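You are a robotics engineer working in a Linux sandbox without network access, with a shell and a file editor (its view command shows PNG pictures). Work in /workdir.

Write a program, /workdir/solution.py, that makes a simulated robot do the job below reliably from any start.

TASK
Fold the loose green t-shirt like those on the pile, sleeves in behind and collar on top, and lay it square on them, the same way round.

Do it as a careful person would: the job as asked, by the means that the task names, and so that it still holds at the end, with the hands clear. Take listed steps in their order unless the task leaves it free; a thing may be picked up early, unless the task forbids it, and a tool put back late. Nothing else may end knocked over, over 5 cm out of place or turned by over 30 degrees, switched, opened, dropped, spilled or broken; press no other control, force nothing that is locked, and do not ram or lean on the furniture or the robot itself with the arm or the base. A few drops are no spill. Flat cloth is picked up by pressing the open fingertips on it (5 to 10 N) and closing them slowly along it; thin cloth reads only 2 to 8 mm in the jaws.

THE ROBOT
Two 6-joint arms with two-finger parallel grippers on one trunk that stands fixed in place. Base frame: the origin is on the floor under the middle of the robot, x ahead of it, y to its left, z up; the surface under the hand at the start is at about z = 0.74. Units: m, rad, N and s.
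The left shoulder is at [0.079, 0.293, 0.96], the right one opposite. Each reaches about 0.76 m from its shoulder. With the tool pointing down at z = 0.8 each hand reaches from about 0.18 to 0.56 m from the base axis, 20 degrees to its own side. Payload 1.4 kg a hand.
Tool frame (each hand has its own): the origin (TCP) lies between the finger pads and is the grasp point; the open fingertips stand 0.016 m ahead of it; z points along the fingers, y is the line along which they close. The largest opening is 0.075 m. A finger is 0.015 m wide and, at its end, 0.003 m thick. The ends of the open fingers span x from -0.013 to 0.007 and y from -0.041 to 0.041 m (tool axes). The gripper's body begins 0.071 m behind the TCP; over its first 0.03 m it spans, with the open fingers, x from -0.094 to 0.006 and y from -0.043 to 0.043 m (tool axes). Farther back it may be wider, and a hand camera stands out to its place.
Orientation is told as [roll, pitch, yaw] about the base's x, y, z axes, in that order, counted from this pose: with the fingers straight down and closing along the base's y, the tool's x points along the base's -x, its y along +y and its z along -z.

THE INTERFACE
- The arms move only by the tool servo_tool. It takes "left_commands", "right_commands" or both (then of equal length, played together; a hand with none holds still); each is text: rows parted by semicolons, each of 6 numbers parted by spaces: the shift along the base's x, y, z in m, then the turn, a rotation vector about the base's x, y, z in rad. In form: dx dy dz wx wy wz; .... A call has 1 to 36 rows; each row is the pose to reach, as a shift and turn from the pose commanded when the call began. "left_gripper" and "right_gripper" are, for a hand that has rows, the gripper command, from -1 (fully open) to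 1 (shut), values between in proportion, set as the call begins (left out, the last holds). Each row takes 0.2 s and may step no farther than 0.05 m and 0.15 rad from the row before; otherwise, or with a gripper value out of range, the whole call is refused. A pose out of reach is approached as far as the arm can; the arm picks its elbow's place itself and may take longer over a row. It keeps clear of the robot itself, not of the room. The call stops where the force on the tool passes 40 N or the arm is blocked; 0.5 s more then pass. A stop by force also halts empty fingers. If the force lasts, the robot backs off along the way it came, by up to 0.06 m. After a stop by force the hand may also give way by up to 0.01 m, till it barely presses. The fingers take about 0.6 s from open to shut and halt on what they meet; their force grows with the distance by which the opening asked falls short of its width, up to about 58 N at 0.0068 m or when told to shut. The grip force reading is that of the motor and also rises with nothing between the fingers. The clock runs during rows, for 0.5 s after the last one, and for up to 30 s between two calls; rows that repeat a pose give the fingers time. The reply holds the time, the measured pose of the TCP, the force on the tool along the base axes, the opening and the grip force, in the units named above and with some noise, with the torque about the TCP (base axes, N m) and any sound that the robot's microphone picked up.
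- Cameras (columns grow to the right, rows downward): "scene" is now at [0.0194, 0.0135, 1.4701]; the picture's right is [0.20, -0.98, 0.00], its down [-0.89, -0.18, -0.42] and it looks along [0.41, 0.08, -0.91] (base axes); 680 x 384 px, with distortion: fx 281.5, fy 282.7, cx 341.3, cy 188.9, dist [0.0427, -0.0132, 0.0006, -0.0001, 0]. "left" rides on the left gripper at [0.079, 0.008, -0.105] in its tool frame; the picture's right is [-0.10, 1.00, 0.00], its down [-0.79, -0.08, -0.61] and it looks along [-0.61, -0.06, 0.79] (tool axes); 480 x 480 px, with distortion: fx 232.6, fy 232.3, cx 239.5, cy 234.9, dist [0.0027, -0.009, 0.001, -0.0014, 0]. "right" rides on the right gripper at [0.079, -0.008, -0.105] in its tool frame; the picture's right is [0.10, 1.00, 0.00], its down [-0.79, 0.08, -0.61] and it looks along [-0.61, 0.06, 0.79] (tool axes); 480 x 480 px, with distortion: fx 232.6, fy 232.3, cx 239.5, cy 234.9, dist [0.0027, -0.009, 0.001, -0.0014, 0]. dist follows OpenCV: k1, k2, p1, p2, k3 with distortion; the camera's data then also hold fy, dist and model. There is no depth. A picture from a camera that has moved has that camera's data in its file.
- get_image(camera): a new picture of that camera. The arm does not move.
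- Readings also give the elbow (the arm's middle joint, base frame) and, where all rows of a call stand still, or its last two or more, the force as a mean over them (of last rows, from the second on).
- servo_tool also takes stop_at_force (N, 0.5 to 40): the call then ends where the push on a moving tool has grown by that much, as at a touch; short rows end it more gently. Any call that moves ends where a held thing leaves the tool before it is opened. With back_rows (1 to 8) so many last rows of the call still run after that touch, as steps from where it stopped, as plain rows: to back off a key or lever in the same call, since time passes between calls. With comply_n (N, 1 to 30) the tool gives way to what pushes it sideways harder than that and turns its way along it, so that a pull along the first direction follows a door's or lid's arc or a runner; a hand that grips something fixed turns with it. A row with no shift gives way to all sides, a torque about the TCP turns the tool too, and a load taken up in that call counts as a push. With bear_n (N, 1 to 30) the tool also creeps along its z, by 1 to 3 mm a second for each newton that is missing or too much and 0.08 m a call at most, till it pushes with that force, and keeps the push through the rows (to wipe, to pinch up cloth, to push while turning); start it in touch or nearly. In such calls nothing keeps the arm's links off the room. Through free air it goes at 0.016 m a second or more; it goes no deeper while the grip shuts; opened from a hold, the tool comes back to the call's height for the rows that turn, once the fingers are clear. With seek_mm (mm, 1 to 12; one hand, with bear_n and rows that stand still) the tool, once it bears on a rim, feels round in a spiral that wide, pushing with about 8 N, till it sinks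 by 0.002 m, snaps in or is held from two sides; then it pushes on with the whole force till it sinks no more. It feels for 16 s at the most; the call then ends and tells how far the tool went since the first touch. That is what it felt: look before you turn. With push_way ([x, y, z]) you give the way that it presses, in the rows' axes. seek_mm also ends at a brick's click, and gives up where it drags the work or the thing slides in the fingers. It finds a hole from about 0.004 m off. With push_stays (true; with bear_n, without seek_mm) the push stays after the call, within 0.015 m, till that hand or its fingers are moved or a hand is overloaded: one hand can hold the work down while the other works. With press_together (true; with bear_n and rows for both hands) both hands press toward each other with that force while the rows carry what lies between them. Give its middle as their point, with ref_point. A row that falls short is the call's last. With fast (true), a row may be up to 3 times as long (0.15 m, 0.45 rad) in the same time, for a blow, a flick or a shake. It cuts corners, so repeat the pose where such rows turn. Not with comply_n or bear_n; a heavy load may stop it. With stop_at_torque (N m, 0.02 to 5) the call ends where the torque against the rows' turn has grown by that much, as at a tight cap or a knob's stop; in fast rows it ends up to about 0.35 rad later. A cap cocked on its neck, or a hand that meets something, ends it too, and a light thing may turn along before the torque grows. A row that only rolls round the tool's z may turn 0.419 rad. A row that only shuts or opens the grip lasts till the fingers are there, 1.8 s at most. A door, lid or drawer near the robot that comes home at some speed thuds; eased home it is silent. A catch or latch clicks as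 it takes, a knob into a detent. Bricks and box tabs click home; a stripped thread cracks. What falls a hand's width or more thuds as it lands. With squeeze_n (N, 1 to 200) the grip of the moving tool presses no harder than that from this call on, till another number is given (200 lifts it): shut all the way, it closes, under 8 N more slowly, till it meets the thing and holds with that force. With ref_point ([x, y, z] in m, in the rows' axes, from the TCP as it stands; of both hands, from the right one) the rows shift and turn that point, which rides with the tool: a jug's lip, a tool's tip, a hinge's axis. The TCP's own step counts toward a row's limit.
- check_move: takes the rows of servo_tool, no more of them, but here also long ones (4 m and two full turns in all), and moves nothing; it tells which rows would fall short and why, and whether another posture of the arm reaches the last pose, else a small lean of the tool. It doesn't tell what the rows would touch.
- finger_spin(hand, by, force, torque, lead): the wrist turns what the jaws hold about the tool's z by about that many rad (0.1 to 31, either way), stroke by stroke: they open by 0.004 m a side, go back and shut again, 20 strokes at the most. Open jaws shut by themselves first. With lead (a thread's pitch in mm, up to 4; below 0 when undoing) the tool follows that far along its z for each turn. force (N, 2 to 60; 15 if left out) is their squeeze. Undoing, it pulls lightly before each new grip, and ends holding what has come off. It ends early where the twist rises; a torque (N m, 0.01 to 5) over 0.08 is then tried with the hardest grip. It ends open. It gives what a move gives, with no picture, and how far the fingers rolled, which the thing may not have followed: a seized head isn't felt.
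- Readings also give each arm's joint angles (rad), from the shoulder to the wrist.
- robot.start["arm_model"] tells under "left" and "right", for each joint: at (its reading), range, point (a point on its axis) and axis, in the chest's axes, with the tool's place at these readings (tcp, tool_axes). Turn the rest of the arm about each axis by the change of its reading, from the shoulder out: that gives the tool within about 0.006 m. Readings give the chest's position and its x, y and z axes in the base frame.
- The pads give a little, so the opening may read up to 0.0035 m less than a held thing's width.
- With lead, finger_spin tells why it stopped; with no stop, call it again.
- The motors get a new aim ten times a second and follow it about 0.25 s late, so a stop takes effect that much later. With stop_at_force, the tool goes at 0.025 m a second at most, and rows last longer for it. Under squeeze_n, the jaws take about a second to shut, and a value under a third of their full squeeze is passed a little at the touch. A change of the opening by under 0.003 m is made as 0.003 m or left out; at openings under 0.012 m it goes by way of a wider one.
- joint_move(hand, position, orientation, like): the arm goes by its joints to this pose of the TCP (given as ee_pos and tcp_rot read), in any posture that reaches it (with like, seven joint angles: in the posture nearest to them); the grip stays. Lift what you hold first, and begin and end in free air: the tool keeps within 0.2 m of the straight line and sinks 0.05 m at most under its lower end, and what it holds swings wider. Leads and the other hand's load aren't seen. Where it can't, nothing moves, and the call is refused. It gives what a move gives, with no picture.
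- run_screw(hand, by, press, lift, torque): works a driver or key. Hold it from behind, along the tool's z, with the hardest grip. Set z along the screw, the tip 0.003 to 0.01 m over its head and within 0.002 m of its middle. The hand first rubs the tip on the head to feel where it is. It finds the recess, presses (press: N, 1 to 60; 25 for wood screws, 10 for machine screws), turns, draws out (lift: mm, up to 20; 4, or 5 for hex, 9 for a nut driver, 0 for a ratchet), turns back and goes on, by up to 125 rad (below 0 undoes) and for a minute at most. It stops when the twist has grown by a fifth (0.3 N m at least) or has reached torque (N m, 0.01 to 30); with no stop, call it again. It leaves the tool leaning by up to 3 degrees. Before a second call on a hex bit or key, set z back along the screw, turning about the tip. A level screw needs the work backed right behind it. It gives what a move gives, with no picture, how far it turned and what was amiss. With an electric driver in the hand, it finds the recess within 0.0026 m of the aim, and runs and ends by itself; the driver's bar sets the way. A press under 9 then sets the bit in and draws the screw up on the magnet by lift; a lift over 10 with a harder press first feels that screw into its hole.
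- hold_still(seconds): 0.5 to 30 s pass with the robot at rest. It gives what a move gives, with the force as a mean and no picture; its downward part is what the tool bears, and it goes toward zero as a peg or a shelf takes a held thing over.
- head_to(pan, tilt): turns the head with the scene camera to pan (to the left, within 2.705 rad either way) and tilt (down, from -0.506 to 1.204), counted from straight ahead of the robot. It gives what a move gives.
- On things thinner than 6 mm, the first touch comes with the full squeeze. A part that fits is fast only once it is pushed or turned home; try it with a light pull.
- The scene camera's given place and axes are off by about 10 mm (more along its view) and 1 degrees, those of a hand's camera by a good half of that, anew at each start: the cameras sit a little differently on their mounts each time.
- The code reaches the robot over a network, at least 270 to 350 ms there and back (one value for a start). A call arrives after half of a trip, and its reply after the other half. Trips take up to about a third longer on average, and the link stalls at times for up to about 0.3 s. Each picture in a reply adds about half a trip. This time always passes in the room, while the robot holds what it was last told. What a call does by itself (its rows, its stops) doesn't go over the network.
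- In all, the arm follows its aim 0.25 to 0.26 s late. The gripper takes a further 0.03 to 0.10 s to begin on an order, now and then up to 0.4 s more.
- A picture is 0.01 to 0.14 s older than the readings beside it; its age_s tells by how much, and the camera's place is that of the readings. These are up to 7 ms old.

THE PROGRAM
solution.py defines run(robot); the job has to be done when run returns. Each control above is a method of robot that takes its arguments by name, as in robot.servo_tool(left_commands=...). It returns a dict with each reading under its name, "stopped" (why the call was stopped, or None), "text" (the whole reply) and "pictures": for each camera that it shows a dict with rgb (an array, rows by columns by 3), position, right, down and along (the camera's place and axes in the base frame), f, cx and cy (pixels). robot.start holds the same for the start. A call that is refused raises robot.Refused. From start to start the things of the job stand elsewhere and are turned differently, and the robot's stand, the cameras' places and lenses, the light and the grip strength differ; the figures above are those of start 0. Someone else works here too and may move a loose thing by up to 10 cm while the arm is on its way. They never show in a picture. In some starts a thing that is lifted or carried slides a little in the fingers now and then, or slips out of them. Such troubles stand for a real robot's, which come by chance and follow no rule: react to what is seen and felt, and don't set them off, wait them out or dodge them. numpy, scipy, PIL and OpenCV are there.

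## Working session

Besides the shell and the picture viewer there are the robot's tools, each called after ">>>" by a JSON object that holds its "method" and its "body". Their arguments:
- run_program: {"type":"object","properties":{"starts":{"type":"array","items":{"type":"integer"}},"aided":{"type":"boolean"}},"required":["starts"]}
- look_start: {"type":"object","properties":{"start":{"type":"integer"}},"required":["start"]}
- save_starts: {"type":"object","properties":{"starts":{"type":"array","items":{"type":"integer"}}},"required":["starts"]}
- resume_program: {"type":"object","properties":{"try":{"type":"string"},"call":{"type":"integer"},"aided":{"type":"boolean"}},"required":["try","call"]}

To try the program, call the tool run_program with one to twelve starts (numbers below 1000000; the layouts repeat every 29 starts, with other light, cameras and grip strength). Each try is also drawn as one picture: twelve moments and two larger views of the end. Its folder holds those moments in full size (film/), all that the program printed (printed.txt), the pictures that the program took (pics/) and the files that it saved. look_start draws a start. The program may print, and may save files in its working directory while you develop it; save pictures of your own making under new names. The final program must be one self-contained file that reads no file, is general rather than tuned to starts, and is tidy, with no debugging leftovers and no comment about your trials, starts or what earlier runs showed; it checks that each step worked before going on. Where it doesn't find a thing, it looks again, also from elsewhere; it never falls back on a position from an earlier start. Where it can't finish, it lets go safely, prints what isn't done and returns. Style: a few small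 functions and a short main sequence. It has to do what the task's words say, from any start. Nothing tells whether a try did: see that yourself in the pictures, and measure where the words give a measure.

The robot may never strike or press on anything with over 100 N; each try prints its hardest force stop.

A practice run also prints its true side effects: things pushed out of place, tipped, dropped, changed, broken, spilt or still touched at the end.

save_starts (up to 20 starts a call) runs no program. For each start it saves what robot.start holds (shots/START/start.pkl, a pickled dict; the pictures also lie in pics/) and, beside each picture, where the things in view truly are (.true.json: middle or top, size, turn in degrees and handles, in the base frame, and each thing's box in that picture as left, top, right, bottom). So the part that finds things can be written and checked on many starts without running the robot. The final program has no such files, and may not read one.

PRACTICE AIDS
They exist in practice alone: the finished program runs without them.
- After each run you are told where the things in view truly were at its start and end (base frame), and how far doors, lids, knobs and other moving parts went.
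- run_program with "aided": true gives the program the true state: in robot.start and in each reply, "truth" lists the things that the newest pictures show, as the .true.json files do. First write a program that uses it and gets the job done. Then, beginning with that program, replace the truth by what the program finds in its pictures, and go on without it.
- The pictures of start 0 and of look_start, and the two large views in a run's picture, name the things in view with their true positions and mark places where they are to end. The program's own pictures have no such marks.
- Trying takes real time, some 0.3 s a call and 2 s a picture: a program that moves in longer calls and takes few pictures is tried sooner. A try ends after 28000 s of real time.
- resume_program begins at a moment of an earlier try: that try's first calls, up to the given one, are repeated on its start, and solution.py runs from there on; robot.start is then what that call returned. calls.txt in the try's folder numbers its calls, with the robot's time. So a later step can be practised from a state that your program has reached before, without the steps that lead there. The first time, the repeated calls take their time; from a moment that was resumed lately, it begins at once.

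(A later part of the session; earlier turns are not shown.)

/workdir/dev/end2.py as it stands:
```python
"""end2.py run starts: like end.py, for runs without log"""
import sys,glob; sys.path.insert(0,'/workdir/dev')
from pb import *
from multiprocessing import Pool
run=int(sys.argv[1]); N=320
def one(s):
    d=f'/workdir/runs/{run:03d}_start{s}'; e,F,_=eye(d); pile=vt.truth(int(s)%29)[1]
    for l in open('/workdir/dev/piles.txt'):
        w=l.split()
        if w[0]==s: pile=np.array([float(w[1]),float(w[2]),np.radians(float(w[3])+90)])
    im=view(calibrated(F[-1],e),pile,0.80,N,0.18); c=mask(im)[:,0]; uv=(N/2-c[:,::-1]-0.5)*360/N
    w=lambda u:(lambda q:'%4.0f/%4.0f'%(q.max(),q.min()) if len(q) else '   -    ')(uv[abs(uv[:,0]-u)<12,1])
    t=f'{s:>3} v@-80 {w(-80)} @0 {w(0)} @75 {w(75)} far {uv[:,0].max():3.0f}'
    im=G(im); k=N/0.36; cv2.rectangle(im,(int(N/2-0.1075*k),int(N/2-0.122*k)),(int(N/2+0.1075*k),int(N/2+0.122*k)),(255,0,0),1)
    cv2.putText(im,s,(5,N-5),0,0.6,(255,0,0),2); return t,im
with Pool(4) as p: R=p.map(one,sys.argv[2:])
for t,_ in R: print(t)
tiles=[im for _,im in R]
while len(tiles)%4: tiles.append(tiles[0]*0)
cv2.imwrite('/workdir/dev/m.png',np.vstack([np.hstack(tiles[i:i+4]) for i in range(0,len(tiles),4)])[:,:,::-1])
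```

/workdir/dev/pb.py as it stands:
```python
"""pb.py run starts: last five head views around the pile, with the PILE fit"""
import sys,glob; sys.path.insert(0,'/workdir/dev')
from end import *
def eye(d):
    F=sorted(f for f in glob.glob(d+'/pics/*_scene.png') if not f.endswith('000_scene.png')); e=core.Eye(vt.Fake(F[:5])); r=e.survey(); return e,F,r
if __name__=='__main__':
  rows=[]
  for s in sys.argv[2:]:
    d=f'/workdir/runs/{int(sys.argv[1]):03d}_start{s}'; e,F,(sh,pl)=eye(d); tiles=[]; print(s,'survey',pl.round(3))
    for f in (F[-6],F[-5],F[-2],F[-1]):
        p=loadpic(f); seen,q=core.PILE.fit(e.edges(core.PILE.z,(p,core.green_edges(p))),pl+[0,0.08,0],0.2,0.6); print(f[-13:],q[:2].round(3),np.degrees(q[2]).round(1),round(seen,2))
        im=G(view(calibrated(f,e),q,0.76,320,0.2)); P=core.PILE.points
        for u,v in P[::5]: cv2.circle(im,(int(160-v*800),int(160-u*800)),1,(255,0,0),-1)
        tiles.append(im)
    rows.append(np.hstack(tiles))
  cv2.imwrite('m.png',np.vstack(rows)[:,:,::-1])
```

View /workdir/dev/m_cor66.png

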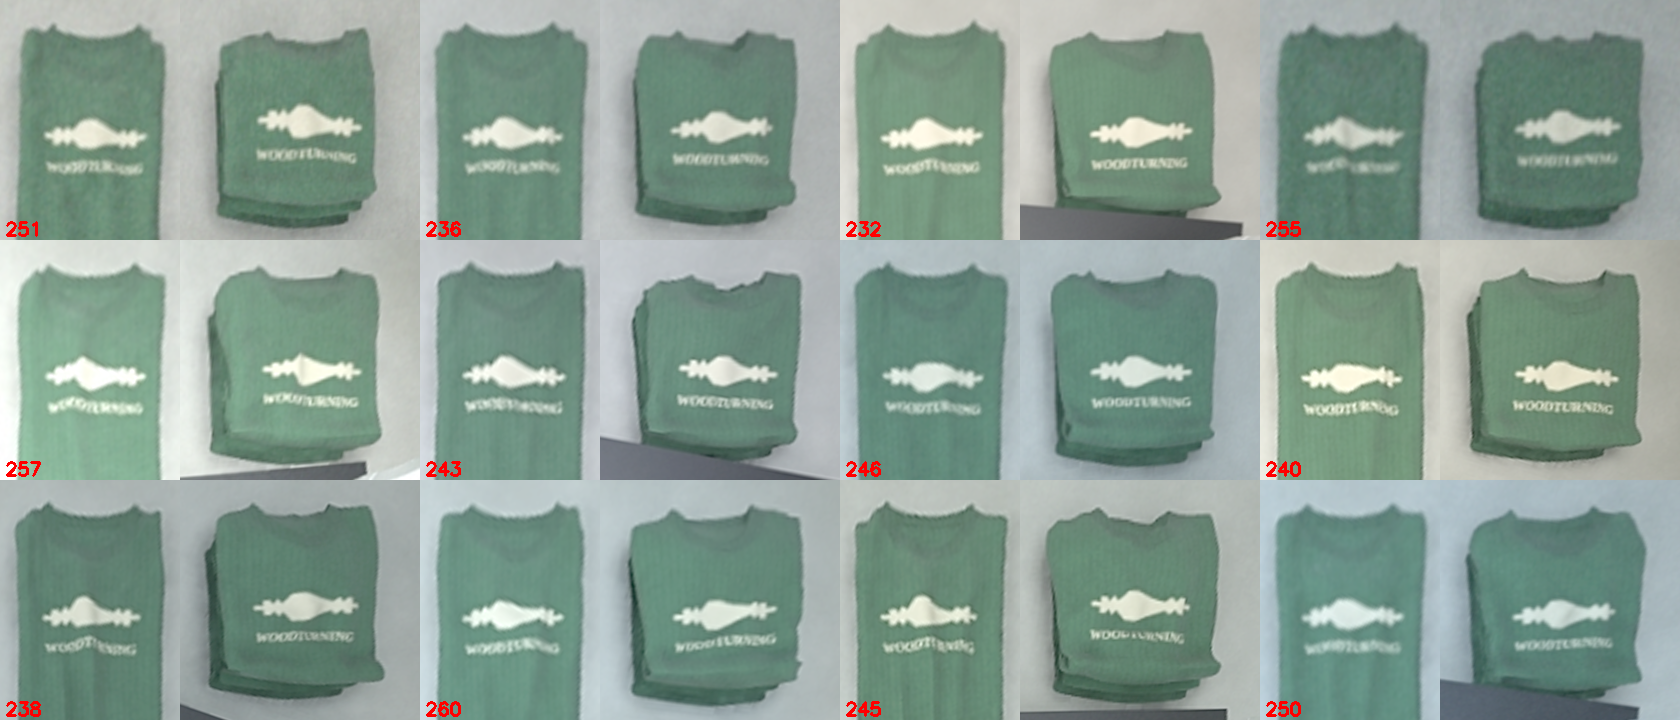

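View /workdir/dev/m_end66.png

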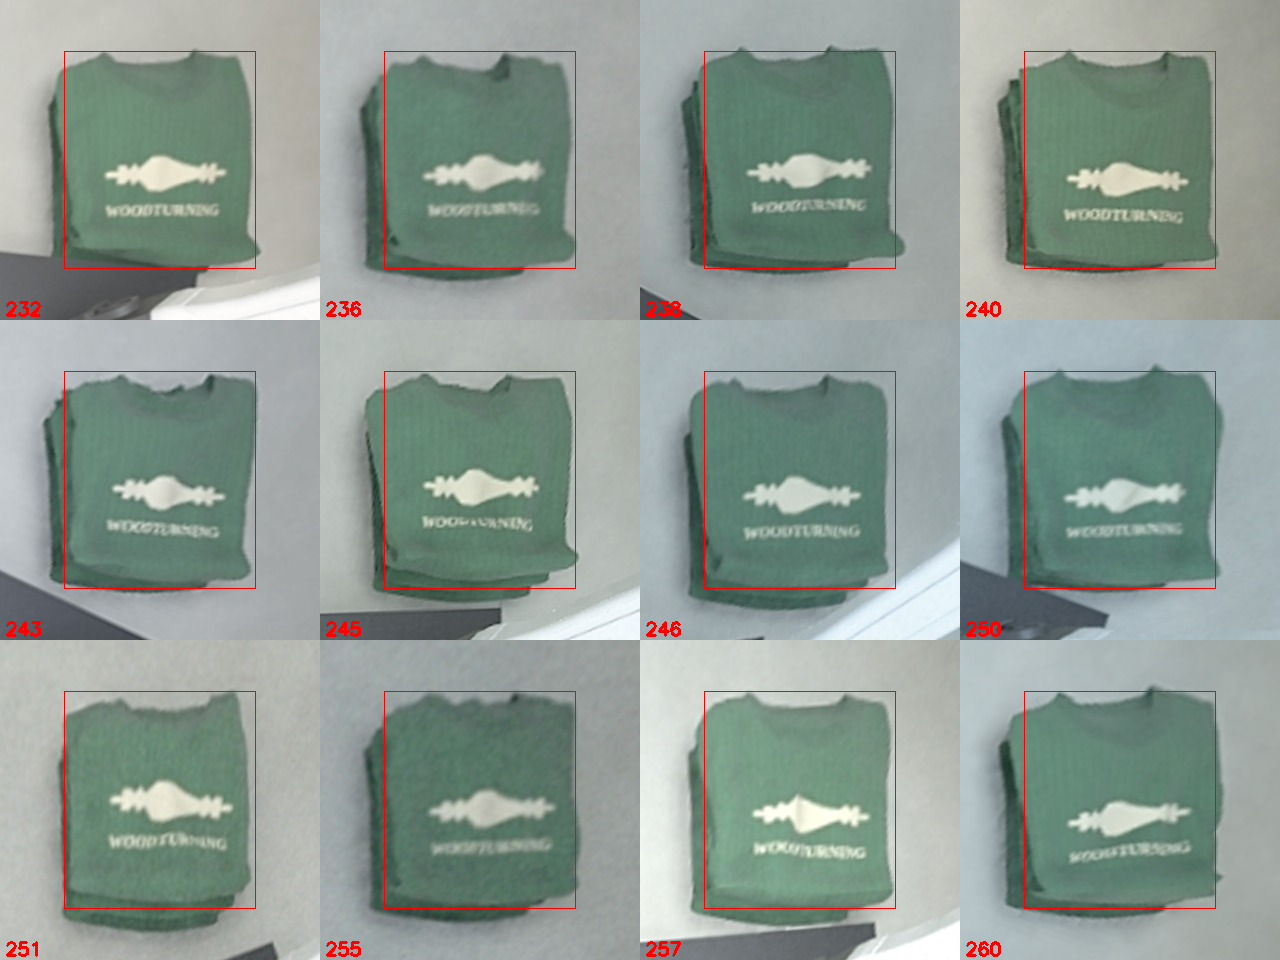

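>>> {"method": "run_program", "body": {"starts": [233,234,235,237,239,241,242,244,248,252,253,258]}}

```text
start 233: the program ran to its end; ended at 181 s after 67 calls; force stops 0; side effects: none; picture: runs/067_start233/film.png
truly, at the start (base frame, m): green t-shirt middle [0.553, 0.141, 0.742], its own corners (two of the hem, then the upper outer ends) [[0.281, 0.304, 0.742], [0.308, -0.06, 0.743], [0.7, -0.123, 0.743], [0.659, 0.425, 0.743]], the middle of its top edge [0.776, 0.158, 0.742], 100% lying open; folded green t-shirt middle [0.444, -0.317, 0.771], turned -94.0 degrees; folded green t-shirt middle [0.438, -0.311, 0.75], turned -97.0 degrees
truly, at the end (base frame, m): green t-shirt middle [0.435, -0.316, 0.798], its own corners (two of the hem, then the upper outer ends) [[0.521, -0.318, 0.792], [0.532, -0.318, 0.79], [0.486, -0.272, 0.804], [0.472, -0.313, 0.791]], the middle of its top edge [0.553, -0.338, 0.783], 26% lying open; folded green t-shirt middle [0.444, -0.317, 0.771], turned -94.0 degrees; folded green t-shirt middle [0.438, -0.311, 0.75], turned -97.0 degrees

start 234: the program ran to its end; ended at 189 s after 67 calls; force stops 0; side effects: none; picture: runs/067_start234/film.png
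truly, at the start (base frame, m): green t-shirt middle [0.479, 0.176, 0.742], its own corners (two of the hem, then the upper outer ends) [[0.191, 0.311, 0.742], [0.255, -0.049, 0.743], [0.652, -0.072, 0.743], [0.556, 0.469, 0.743]], the middle of its top edge [0.7, 0.216, 0.742], 100% lying open; folded green t-shirt middle [0.428, -0.303, 0.771], turned -77.0 degrees; folded green t-shirt middle [0.421, -0.299, 0.75], turned -79.0 degrees
truly, at the end (base frame, m): green t-shirt middle [0.423, -0.31, 0.798], its own corners (two of the hem, then the upper outer ends) [[0.506, -0.247, 0.8], [0.514, -0.302, 0.795], [0.478, -0.259, 0.807], [0.456, -0.31, 0.789]], the middle of its top edge [0.539, -0.278, 0.783], 27% lying open; folded green t-shirt middle [0.428, -0.303, 0.771], turned -77.0 degrees; folded green t-shirt middle [0.421, -0.299, 0.75], turned -79.0 degrees

start 235: the program ran to its end; ended at 178 s after 67 calls; force stops 0; side effects: none; picture: runs/067_start235/film.png
truly, at the start (base frame, m): green t-shirt middle [0.448, 0.156, 0.742], its own corners (two of the hem, then the upper outer ends) [[0.181, 0.327, 0.742], [0.197, -0.037, 0.743], [0.587, -0.112, 0.743], [0.563, 0.436, 0.743]], the middle of its top edge [0.672, 0.166, 0.742], 100% lying open; folded green t-shirt middle [0.418, -0.345, 0.771], turned -89.0 degrees; folded green t-shirt middle [0.412, -0.339, 0.75], turned -91.0 degrees
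truly, at the end (base frame, m): green t-shirt middle [0.41, -0.339, 0.798], its own corners (two of the hem, then the upper outer ends) [[0.533, -0.286, 0.789], [0.507, -0.337, 0.796], [0.466, -0.323, 0.796], [0.436, -0.338, 0.799]], the middle of its top edge [0.526, -0.33, 0.786], 27% lying open; folded green t-shirt middle [0.418, -0.345, 0.771], turned -89.0 degrees; folded green t-shirt middle [0.412, -0.339, 0.75], turned -91.0 degrees

start 237: the program ran to its end; ended at 183 s after 68 calls; force stops 0; side effects: none; picture: runs/067_start237/film.png
truly, at the start (base frame, m): green t-shirt middle [0.555, 0.172, 0.742], its own corners (two of the hem, then the upper outer ends) [[0.329, 0.395, 0.742], [0.269, 0.036, 0.743], [0.634, -0.119, 0.743], [0.726, 0.422, 0.743]], the middle of its top edge [0.776, 0.135, 0.742], 100% lying open; folded green t-shirt middle [0.416, -0.337, 0.771], turned -77.0 degrees; folded green t-shirt middle [0.409, -0.333, 0.75], turned -80.0 degrees
truly, at the end (base frame, m): green t-shirt middle [0.412, -0.339, 0.797], its own corners (two of the hem, then the upper outer ends) [[0.48, -0.301, 0.791], [0.493, -0.328, 0.79], [0.48, -0.29, 0.792], [0.452, -0.331, 0.795]], the middle of its top edge [0.531, -0.306, 0.782], 28% lying open; folded green t-shirt middle [0.416, -0.337, 0.771], turned -77.0 degrees; folded green t-shirt middle [0.409, -0.333, 0.75], turned -80.0 degrees

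start 239: the program ran to its end; ended at 184 s after 68 calls; force stops 0; side effects: none; picture: runs/067_start239/film.png
truly, at the start (base frame, m): green t-shirt middle [0.555, 0.085, 0.742], its own corners (two of the hem, then the upper outer ends) [[0.284, 0.251, 0.742], [0.307, -0.113, 0.743], [0.699, -0.181, 0.743], [0.664, 0.367, 0.743]], the middle of its top edge [0.779, 0.099, 0.742], 100% lying open; folded green t-shirt middle [0.423, -0.335, 0.771], turned -77.0 degrees; folded green t-shirt middle [0.416, -0.331, 0.75], turned -80.0 degrees
truly, at the end (base frame, m): green t-shirt middle [0.417, -0.345, 0.798], its own corners (two of the hem, then the upper outer ends) [[0.519, -0.296, 0.788], [0.518, -0.355, 0.785], [0.452, -0.283, 0.803], [0.448, -0.337, 0.793]], the middle of its top edge [0.539, -0.338, 0.783], 27% lying open; folded green t-shirt middle [0.423, -0.335, 0.771], turned -77.0 degrees; folded green t-shirt middle [0.416, -0.331, 0.75], turned -80.0 degrees

start 241: the program ran to its end; ended at 192 s after 70 calls; force stops 0; side effects: none; picture: runs/067_start241/film.png
truly, at the start (base frame, m): green t-shirt middle [0.465, 0.067, 0.742], its own corners (two of the hem, then the upper outer ends) [[0.187, 0.22, 0.742], [0.227, -0.143, 0.743], [0.621, -0.192, 0.743], [0.561, 0.353, 0.743]], the middle of its top edge [0.688, 0.091, 0.742], 100% lying open; folded green t-shirt middle [0.316, -0.299, 0.771], turned -95.0 degrees; folded green t-shirt middle [0.311, -0.293, 0.75], turned -97.0 degrees
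truly, at the end (base frame, m): green t-shirt middle [0.305, -0.294, 0.8], its own corners (two of the hem, then the upper outer ends) [[0.402, -0.274, 0.791], [0.392, -0.35, 0.786], [0.368, -0.254, 0.807], [0.337, -0.299, 0.8]], the middle of its top edge [0.432, -0.305, 0.783], 26% lying open; folded green t-shirt middle [0.316, -0.299, 0.771], turned -95.0 degrees; folded green t-shirt middle [0.31, -0.293, 0.75], turned -97.0 degrees

start 242: the program ran to its end; ended at 183 s after 67 calls; force stops 0; side effects: none; picture: runs/067_start242/film.png
truly, at the start (base frame, m): green t-shirt middle [0.493, 0.094, 0.742], its own corners (two of the hem, then the upper outer ends) [[0.205, 0.229, 0.742], [0.269, -0.131, 0.743], [0.666, -0.154, 0.743], [0.57, 0.387, 0.743]], the middle of its top edge [0.713, 0.134, 0.742], 100% lying open; folded green t-shirt middle [0.402, -0.302, 0.771], turned -84.0 degrees; folded green t-shirt middle [0.396, -0.297, 0.75], turned -87.0 degrees
truly, at the end (base frame, m): green t-shirt middle [0.394, -0.305, 0.798], its own corners (two of the hem, then the upper outer ends) [[0.487, -0.26, 0.789], [0.47, -0.318, 0.791], [0.442, -0.245, 0.808], [0.418, -0.307, 0.797]], the middle of its top edge [0.517, -0.294, 0.783], 27% lying open; folded green t-shirt middle [0.402, -0.302, 0.771], turned -85.0 degrees; folded green t-shirt middle [0.396, -0.297, 0.75], turned -87.0 degrees

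start 244: the program ran to its end; ended at 177 s after 67 calls; force stops 0; side effects: none; picture: runs/067_start244/film.png
truly, at the start (base frame, m): green t-shirt middle [0.519, 0.158, 0.742], its own corners (two of the hem, then the upper outer ends) [[0.236, 0.302, 0.742], [0.288, -0.059, 0.743], [0.684, -0.095, 0.743], [0.605, 0.448, 0.743]], the middle of its top edge [0.741, 0.19, 0.742], 100% lying open; folded green t-shirt middle [0.464, -0.288, 0.771], turned -107.0 degrees; folded green t-shirt middle [0.46, -0.281, 0.75], turned -109.0 degrees
truly, at the end (base frame, m): green t-shirt middle [0.454, -0.287, 0.797], its own corners (two of the hem, then the upper outer ends) [[0.553, -0.3, 0.79], [0.544, -0.343, 0.794], [0.518, -0.254, 0.798], [0.494, -0.31, 0.788]], the middle of its top edge [0.565, -0.332, 0.783], 27% lying open; folded green t-shirt middle [0.464, -0.288, 0.771], turned -107.0 degrees

start 248: the program ran to its end; ended at 218 s after 79 calls; force stops 0; side effects: none; picture: runs/067_start248/film.png
truly, at the start (base frame, m): green t-shirt middle [0.504, 0.1, 0.742], its own corners (two of the hem, then the upper outer ends) [[0.222, 0.245, 0.742], [0.272, -0.116, 0.743], [0.667, -0.154, 0.743], [0.592, 0.389, 0.743]], the middle of its top edge [0.726, 0.131, 0.742], 100% lying open; folded green t-shirt middle [0.424, -0.391, 0.771], turned -99.0 degrees; folded green t-shirt middle [0.419, -0.385, 0.75], turned -101.0 degrees
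truly, at the end (base frame, m): green t-shirt middle [0.404, -0.394, 0.797], its own corners (two of the hem, then the upper outer ends) [[0.511, -0.38, 0.789], [0.492, -0.426, 0.792], [0.475, -0.364, 0.801], [0.456, -0.407, 0.793]], the middle of its top edge [0.525, -0.416, 0.783], 27% lying open; folded green t-shirt middle [0.411, -0.397, 0.771], turned -99.0 degrees; folded green t-shirt middle [0.405, -0.392, 0.75], turned -101.0 degrees

start 252: the program ran to its end; ended at 220 s after 79 calls; force stops 0; side effects: none; picture: runs/067_start252/film.png
truly, at the start (base frame, m): green t-shirt middle [0.472, 0.137, 0.742], its own corners (two of the hem, then the upper outer ends) [[0.187, 0.277, 0.742], [0.244, -0.083, 0.743], [0.64, -0.114, 0.743], [0.554, 0.428, 0.743]], the middle of its top edge [0.693, 0.172, 0.742], 100% lying open; folded green t-shirt middle [0.472, -0.346, 0.771], turned -94.0 degrees; folded green t-shirt middle [0.467, -0.339, 0.75], turned -97.0 degrees
truly, at the end (base frame, m): green t-shirt middle [0.446, -0.343, 0.798], its own corners (two of the hem, then the upper outer ends) [[0.556, -0.318, 0.787], [0.539, -0.363, 0.796], [0.501, -0.32, 0.804], [0.491, -0.344, 0.786]], the middle of its top edge [0.561, -0.368, 0.783], 27% lying open; folded green t-shirt middle [0.455, -0.348, 0.771], turned -94.0 degrees; folded green t-shirt middle [0.45, -0.344, 0.75], turned -97.0 degrees

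start 253: the program ran to its end; ended at 185 s after 67 calls; force stops 0; side effects: none; picture: runs/067_start253/film.png
truly, at the start (base frame, m): green t-shirt middle [0.471, 0.13, 0.742], its own corners (two of the hem, then the upper outer ends) [[0.181, 0.259, 0.742], [0.251, -0.099, 0.743], [0.648, -0.116, 0.743], [0.543, 0.423, 0.743]], the middle of its top edge [0.691, 0.172, 0.742], 100% lying open; folded green t-shirt middle [0.309, -0.29, 0.771], turned -81.0 degrees; folded green t-shirt middle [0.302, -0.285, 0.75], turned -83.0 degrees
truly, at the end (base frame, m): green t-shirt middle [0.3, -0.294, 0.798], its own corners (two of the hem, then the upper outer ends) [[0.368, -0.24, 0.798], [0.392, -0.327, 0.791], [0.349, -0.241, 0.803], [0.341, -0.267, 0.786]], the middle of its top edge [0.417, -0.289, 0.786], 27% lying open; folded green t-shirt middle [0.309, -0.29, 0.771], turned -81.0 degrees; folded green t-shirt middle [0.302, -0.285, 0.75], turned -83.0 degrees

start 258: the program ran to its end; ended at 210 s after 79 calls; force stops 0; side effects: none; picture: runs/067_start258/film.png
truly, at the start (base frame, m): green t-shirt middle [0.46, 0.102, 0.742], its own corners (two of the hem, then the upper outer ends) [[0.167, 0.224, 0.742], [0.246, -0.132, 0.743], [0.643, -0.139, 0.743], [0.524, 0.397, 0.743]], the middle of its top edge [0.679, 0.15, 0.742], 100% lying open; folded green t-shirt middle [0.311, -0.365, 0.771], turned -71.0 degrees; folded green t-shirt middle [0.304, -0.362, 0.75], turned -74.0 degrees
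truly, at the end (base frame, m): green t-shirt middle [0.316, -0.368, 0.799], its own corners (two of the hem, then the upper outer ends) [[0.36, -0.282, 0.807], [0.422, -0.39, 0.791], [0.362, -0.31, 0.812], [0.367, -0.353, 0.786]], the middle of its top edge [0.436, -0.338, 0.783], 27% lying open; folded green t-shirt middle [0.327, -0.366, 0.771], turned -72.0 degrees; folded green t-shirt middle [0.319, -0.366, 0.75], turned -74.0 degrees
```

```bash
cd /workdir && cat runs/067_*/printed.txt; cat >> dev/piles.txt <<'E'
248 0.411 -0.397 -99
252 0.455 -0.348 -94
258 0.327 -0.366 -72
E
python3 dev/cor.py 67 && cp dev/m.png dev/m_cor67.png; python3 dev/end2.py 67 233 234 235 237 239 241 242 244 248 252 253 258; cp dev/m.png dev/m_end67.png
```

```text
241 seen 0.7903225806451613 70
248 P strip [ 96 -94  90 -90  92 -92] pile 0.421 -0.309   -8 end [ 108  -95  110  -97  106 -100] 205
233   strip [ 89 -95  96 -94  96 -97] pile 0.442 -0.316   -4 end [ 111 -103  114 -101  105 -102] 207
242   strip [ 98 -98  93 -93  94 -94] pile 0.402 -0.302    6 end [ 116 -108  118 -100  110 -102] 211
252 P strip [  97 -100   93  -91   95  -94] pile 0.457 -0.283   -3 end [ 109  -98  109 -102  103 -110] 213
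244   strip [ 92 -98  94 -91  96 -96] pile 0.463 -0.284  -17 end [ 102 -102  102 -104  109 -108] 217
235   strip [ 94 -98  92 -93  94 -93] pile 0.419 -0.342    2 end [ 116 -102  118  -99  114 -103] 217
241   strip [  98 -100   96  -94   95  -98] pile 0.316 -0.296   -4 end [ 110 -108  112  -99  111 -106] 217
258 P strip [ 95 -97  92 -90  93 -95] pile 0.312 -0.325   12 end [ 114  -97  116 -108  114 -106] 220
234   strip [ 95 -97  96 -93  93 -96] pile 0.429 -0.302   14 end [ 117 -105  119 -112  112 -110] 221
239   strip [ 91 -99  95 -92  93 -95] pile 0.421 -0.333   13 end [ 120 -110  122 -112  114 -110] 224
237   strip [ 91 -96  94 -92  91 -94] pile 0.414 -0.335   13 end [ 120 -100  122 -103  117 -108] 225
253   strip [ 95 -96  95 -95  95 -98] pile 0.311 -0.289    9 end [ 113  -98  116 -110  111 -124] 235
233 v@-80  113/-101 @0  114/ -98 @75  106/ -98 far 115
234 v@-80  118/-103 @0  121/-109 @75  114/-106 far 114
235 v@-80  120/ -96 @0  122/ -93 @75  120/ -96 far 116
237 v@-80  123/ -96 @0  125/-100 @75  120/-103 far 119
239 v@-80  123/-106 @0  125/-107 @75  119/-104 far 113
241 v@-80  113/-103 @0  115/ -94 @75  115/-101 far 115
242 v@-80  115/-106 @0  118/ -98 @75  111/-100 far 115
244 v@-80  106/ -96 @0  106/-100 @75  113/-102 far 115
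248 v@-80  114/ -94 @0  116/ -96 @75  110/ -95 far 112
252 v@-80  112/ -98 @0  114/-100 @75  107/-106 far 109
253 v@-80  113/ -95 @0  116/-107 @75  115/-121 far 113
258 v@-80  118/ -97 @0  121/-106 @75  121/-106 far 115
```

View /workdir/dev/m_end67.png

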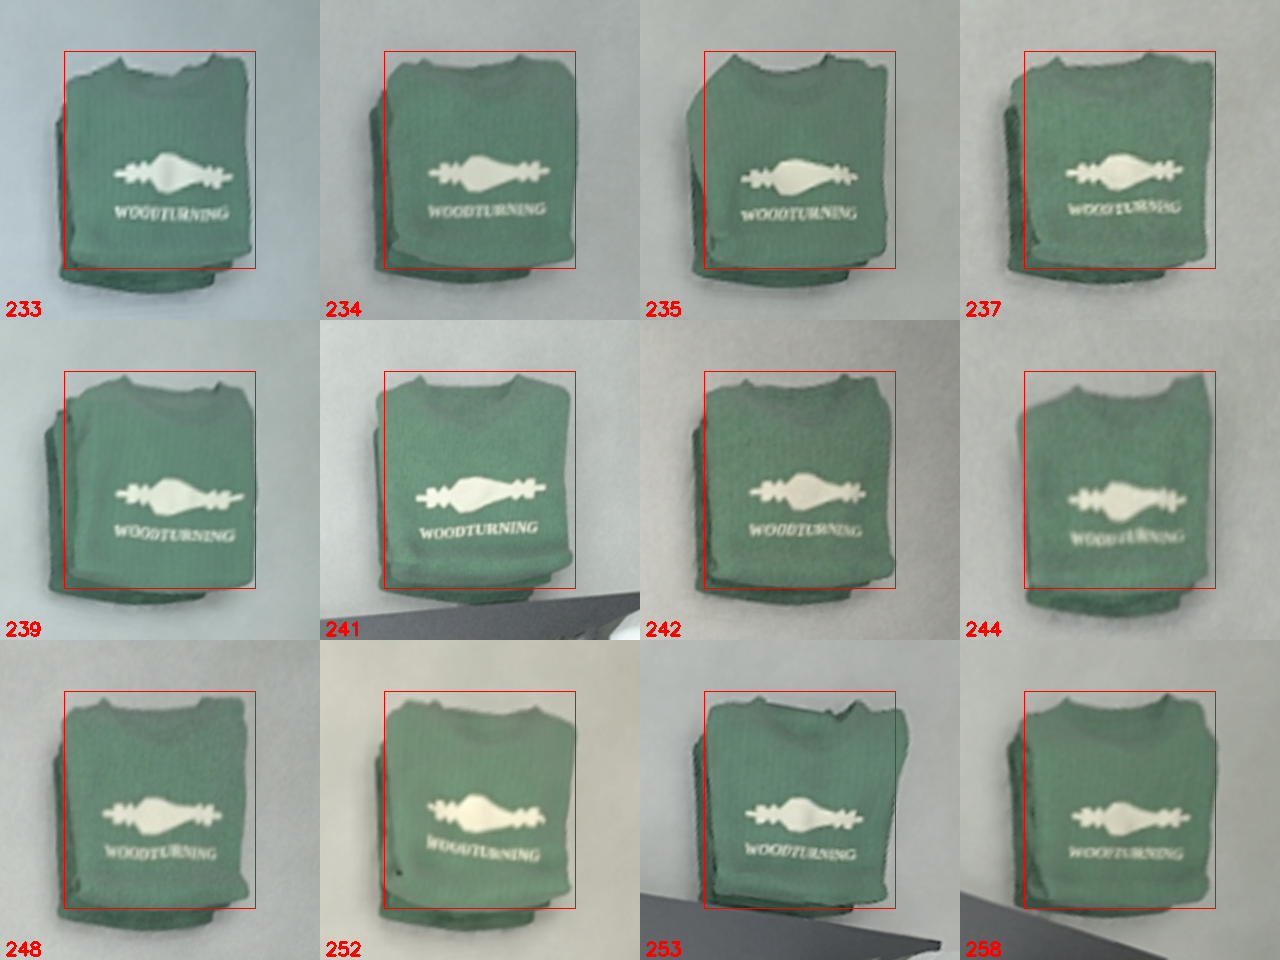

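View /workdir/runs/067_start253/film.png

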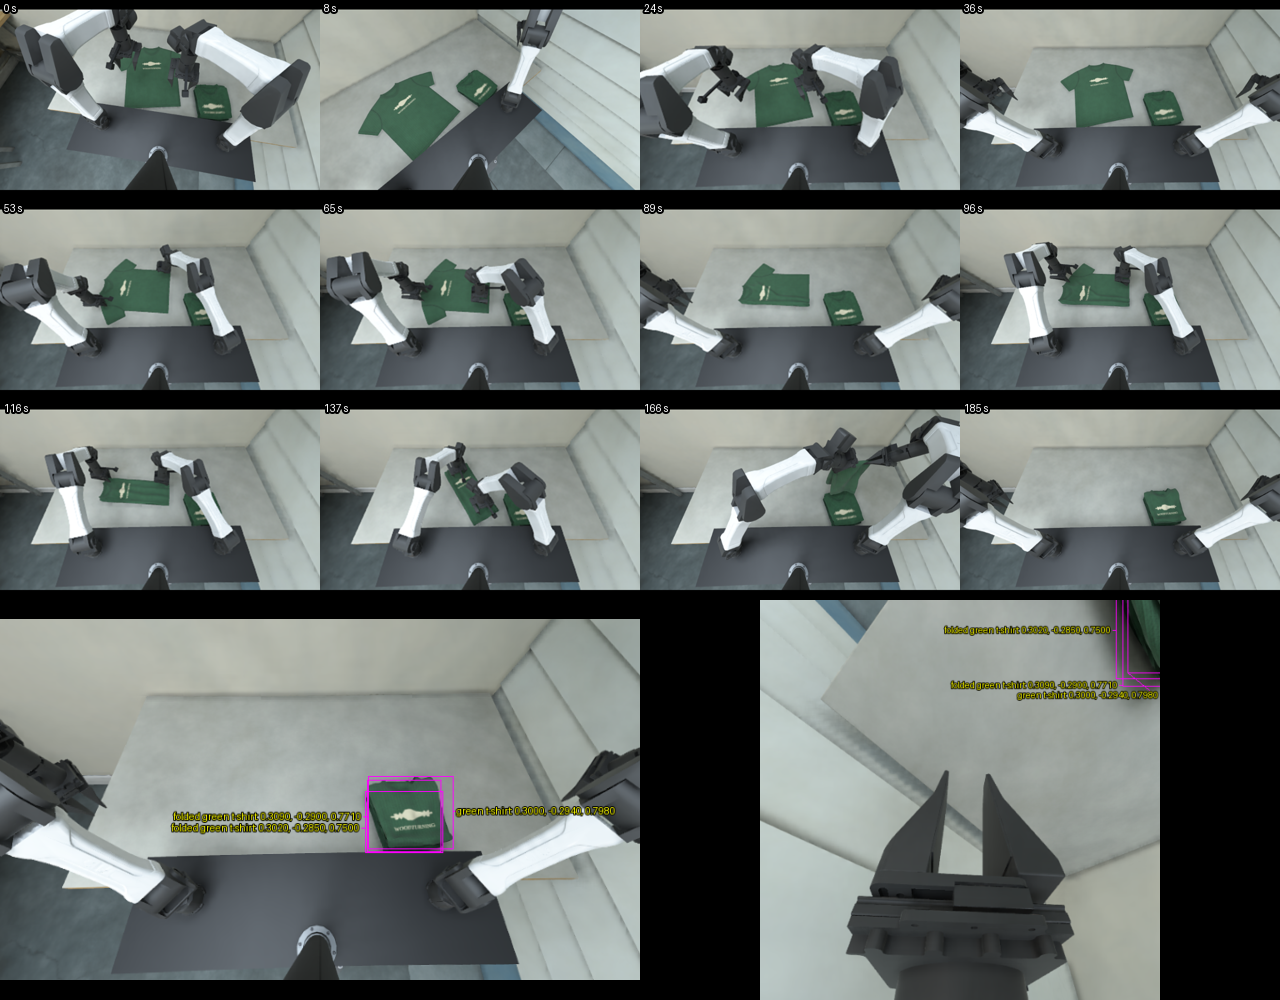

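```bash
cd /workdir && cmp solution.py dev/core_new.py && echo same && sed -n 308,418p solution.py && python3 -m pyflakes solution.py 2>&1 | head; grep -nE "open\(|truth|pickle|imwrite|np\.save|np\.load" solution.py; python3 - <<'E'
import re,glob
E
```

```text
same
        return guess + max(found)[1:]

    def fit(self, points, guess, span, swing):
        """The share of the outline that is seen at the best pose, and that pose."""
        pose = self.search(points, np.asarray(guess, float), span, swing)
        for _ in range(2):
            close = points[abs(self.outside(pose, points)) < self.give + 0.014]
            if len(close) < 20:
                return 0.0, pose
            pose = least_squares(self.outside, pose, args=(close,), loss="cauchy", f_scale=self.give, max_nfev=15).x
        return np.mean(cKDTree(close[:, :2]).query(self.at(pose))[0] < 0.015), pose


def shirt_shape(left, right, *more):
    return Shape([(u - WAIST, v) for u, v in left + [(u, -v) for u, v in right[-2:0:-1]]], *more)


FLAT = shirt_shape(OPEN, OPEN, 0.743)
HALF_DONE = shirt_shape(FIRST, OPEN, 0.744, 0.02)
STRIP = shirt_shape(TUCKED, TUCKED, 0.747, 0.022)
PILE = Shape(STACK, 0.76)

# The next fold of a side: which side, its line's v at the shoulder and at the hem, and how far inward it is laid down.
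FOLDS = {FLAT: (1, (0.099, 0.095), -0.02), HALF_DONE: (-1, (0.102, 0.092), 0.004)}


def green_edges(picture, on_table=False):
    """Viewing rays, in the camera's axes, of the outer edges of all green cloth in a picture.
    With on_table, only those that border on the light table."""
    rgb = cv2.GaussianBlur(picture["rgb"].astype(np.float32), (0, 0), 0.6)
    light = rgb.sum(2)
    rgb = cv2.resize(rgb / np.median(rgb[light > np.percentile(light, 75)], 0) + 0.02, None, fx=3, fy=3)
    green = (rgb[..., 0] < 0.83 * rgb[..., 1]) & (rgb[..., 2] < 0.95 * rgb[..., 1])
    green = cv2.morphologyEx(green.astype(np.uint8), cv2.MORPH_OPEN, np.ones((5, 5), np.uint8))
    outlines = cv2.findContours(green, cv2.RETR_EXTERNAL, cv2.CHAIN_APPROX_NONE)[0]
    pixels = np.vstack([np.zeros((0, 2), int)] + [c[::4, 0] for c in outlines if cv2.contourArea(c) > 2000])
    if on_table:
        high, low = (near(light, np.ones((7, 7)))[tuple(pixels.T[::-1] // 3)] for near in (cv2.dilate, cv2.erode))
        pixels = pixels[high > np.maximum(0.62 * np.percentile(light, 90), 1.35 * low)]
    if not len(pixels):
        return np.zeros((0, 3))
    lens = np.array([[picture["f"], 0, picture["cx"]], [0, picture["fy"], picture["cy"]], [0, 0, 1]])
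    rays = cv2.undistortPoints((pixels[:, None] - 1) / 3, lens, np.array(picture["dist"], float))[:, 0]
    return np.c_[rays, np.ones(len(rays))]


def camera(picture):
    return np.array(picture["position"]), np.array([picture["right"], picture["down"], picture["along"]]).T


def landed(origin, rays, z):
    """Where rays (base axes) come down to height z."""
    return origin + rays * (z - origin[2]) / np.minimum(rays[:, 2:], -0.01)


def wrist_offsets(hand, place, picture, shirt, pile):
    """The wrist's offsets with which a hand's camera sees the flat shirt where it lies: a list of one, or of none."""
    origin, axes = camera(picture)
    rays = green_edges(picture, on_table=True)[::3] @ axes.T
    rays /= np.linalg.norm(rays, axis=1, keepdims=True)

    def misses(x, rays):
        tip, rot = Arm(hand, x[:3]).actual(*place)
        about = rot @ place[1].T
        eye = tip + about @ (origin - place[0]) + x[3:6]
        points = landed(eye, rays @ about.T, FLAT.z)
        return FLAT.outside(shirt, points) / np.linalg.norm(points - eye, axis=1) - x[6]
    x = np.zeros(7)
    off_pile = PILE.outside(pile, landed(origin, rays, PILE.z)) > 0.06
    rays = rays[off_pile & (rays[:, 2] < -0.4) & (abs(misses(x, rays)) < 0.17)]
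    if len(rays) < 50:
        return []
    for scale, stiff in ((0.04, 30), (0.015, 10), (0.006, 2), (0.002, 0.3)):
        def residual(x):
            miss = misses(x, rays) / scale
            softened = np.sign(miss) * np.sqrt(np.log1p(miss ** 2)) * scale
            return np.r_[softened, 0.02 * x[:3], 0.3 * stiff * x[3:6], stiff * x[6]]
        x = least_squares(residual, x, max_nfev=12).x
    good = np.mean(abs(misses(x, rays)) < 0.008) > 0.7 and np.linalg.norm(x[3:6]) < 0.035 and abs(x[:3]).max() < 0.2
    return [x[:3]] if good else []


class Eye:
    """The head's camera. A view is a picture with its green edges."""
    TURNS = ((-0.2, 0.85), (-0.7, 1.15), (0.5, 1.15), (0.0, 1.1))      # pan and tilt; the last is for the work

    def __init__(self, robot):
        self.robot, self.mount, self.view = robot, np.zeros(6), None

    def glance(self):
        picture = self.robot.get_image(camera="scene")["pictures"]["scene"]
        return picture, green_edges(picture)

    def look(self, head=None):
        if head:
            self.robot.head_to(pan=head[0], tilt=head[1])
        self.view = self.glance()
        return self.view

    def edges(self, z, view=None, mount=None):
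        """Where the edges in a view (else that of the last look) lie, taken to be at height z."""
        picture, rays = view or self.view
        mount = self.mount if mount is None else mount
        origin, axes = camera(picture)
        return landed(origin + axes @ mount[:3], rays @ (axes @ turn(mount[3:])).T, z)

    def find(self, shapes, guess, span=0.12, swing=0.4):
        """Which of the shapes lies near the guess, and its pose. If too little shows, look again from elsewhere."""
        for head in self.TURNS + (None,):
            fits = {shape: shape.fit(self.edges(shape.z), guess, span, swing) for shape in shapes}
            shape = max(shapes, key=lambda shape: fits[shape][0])
python3.13: No module named pyflakes
```

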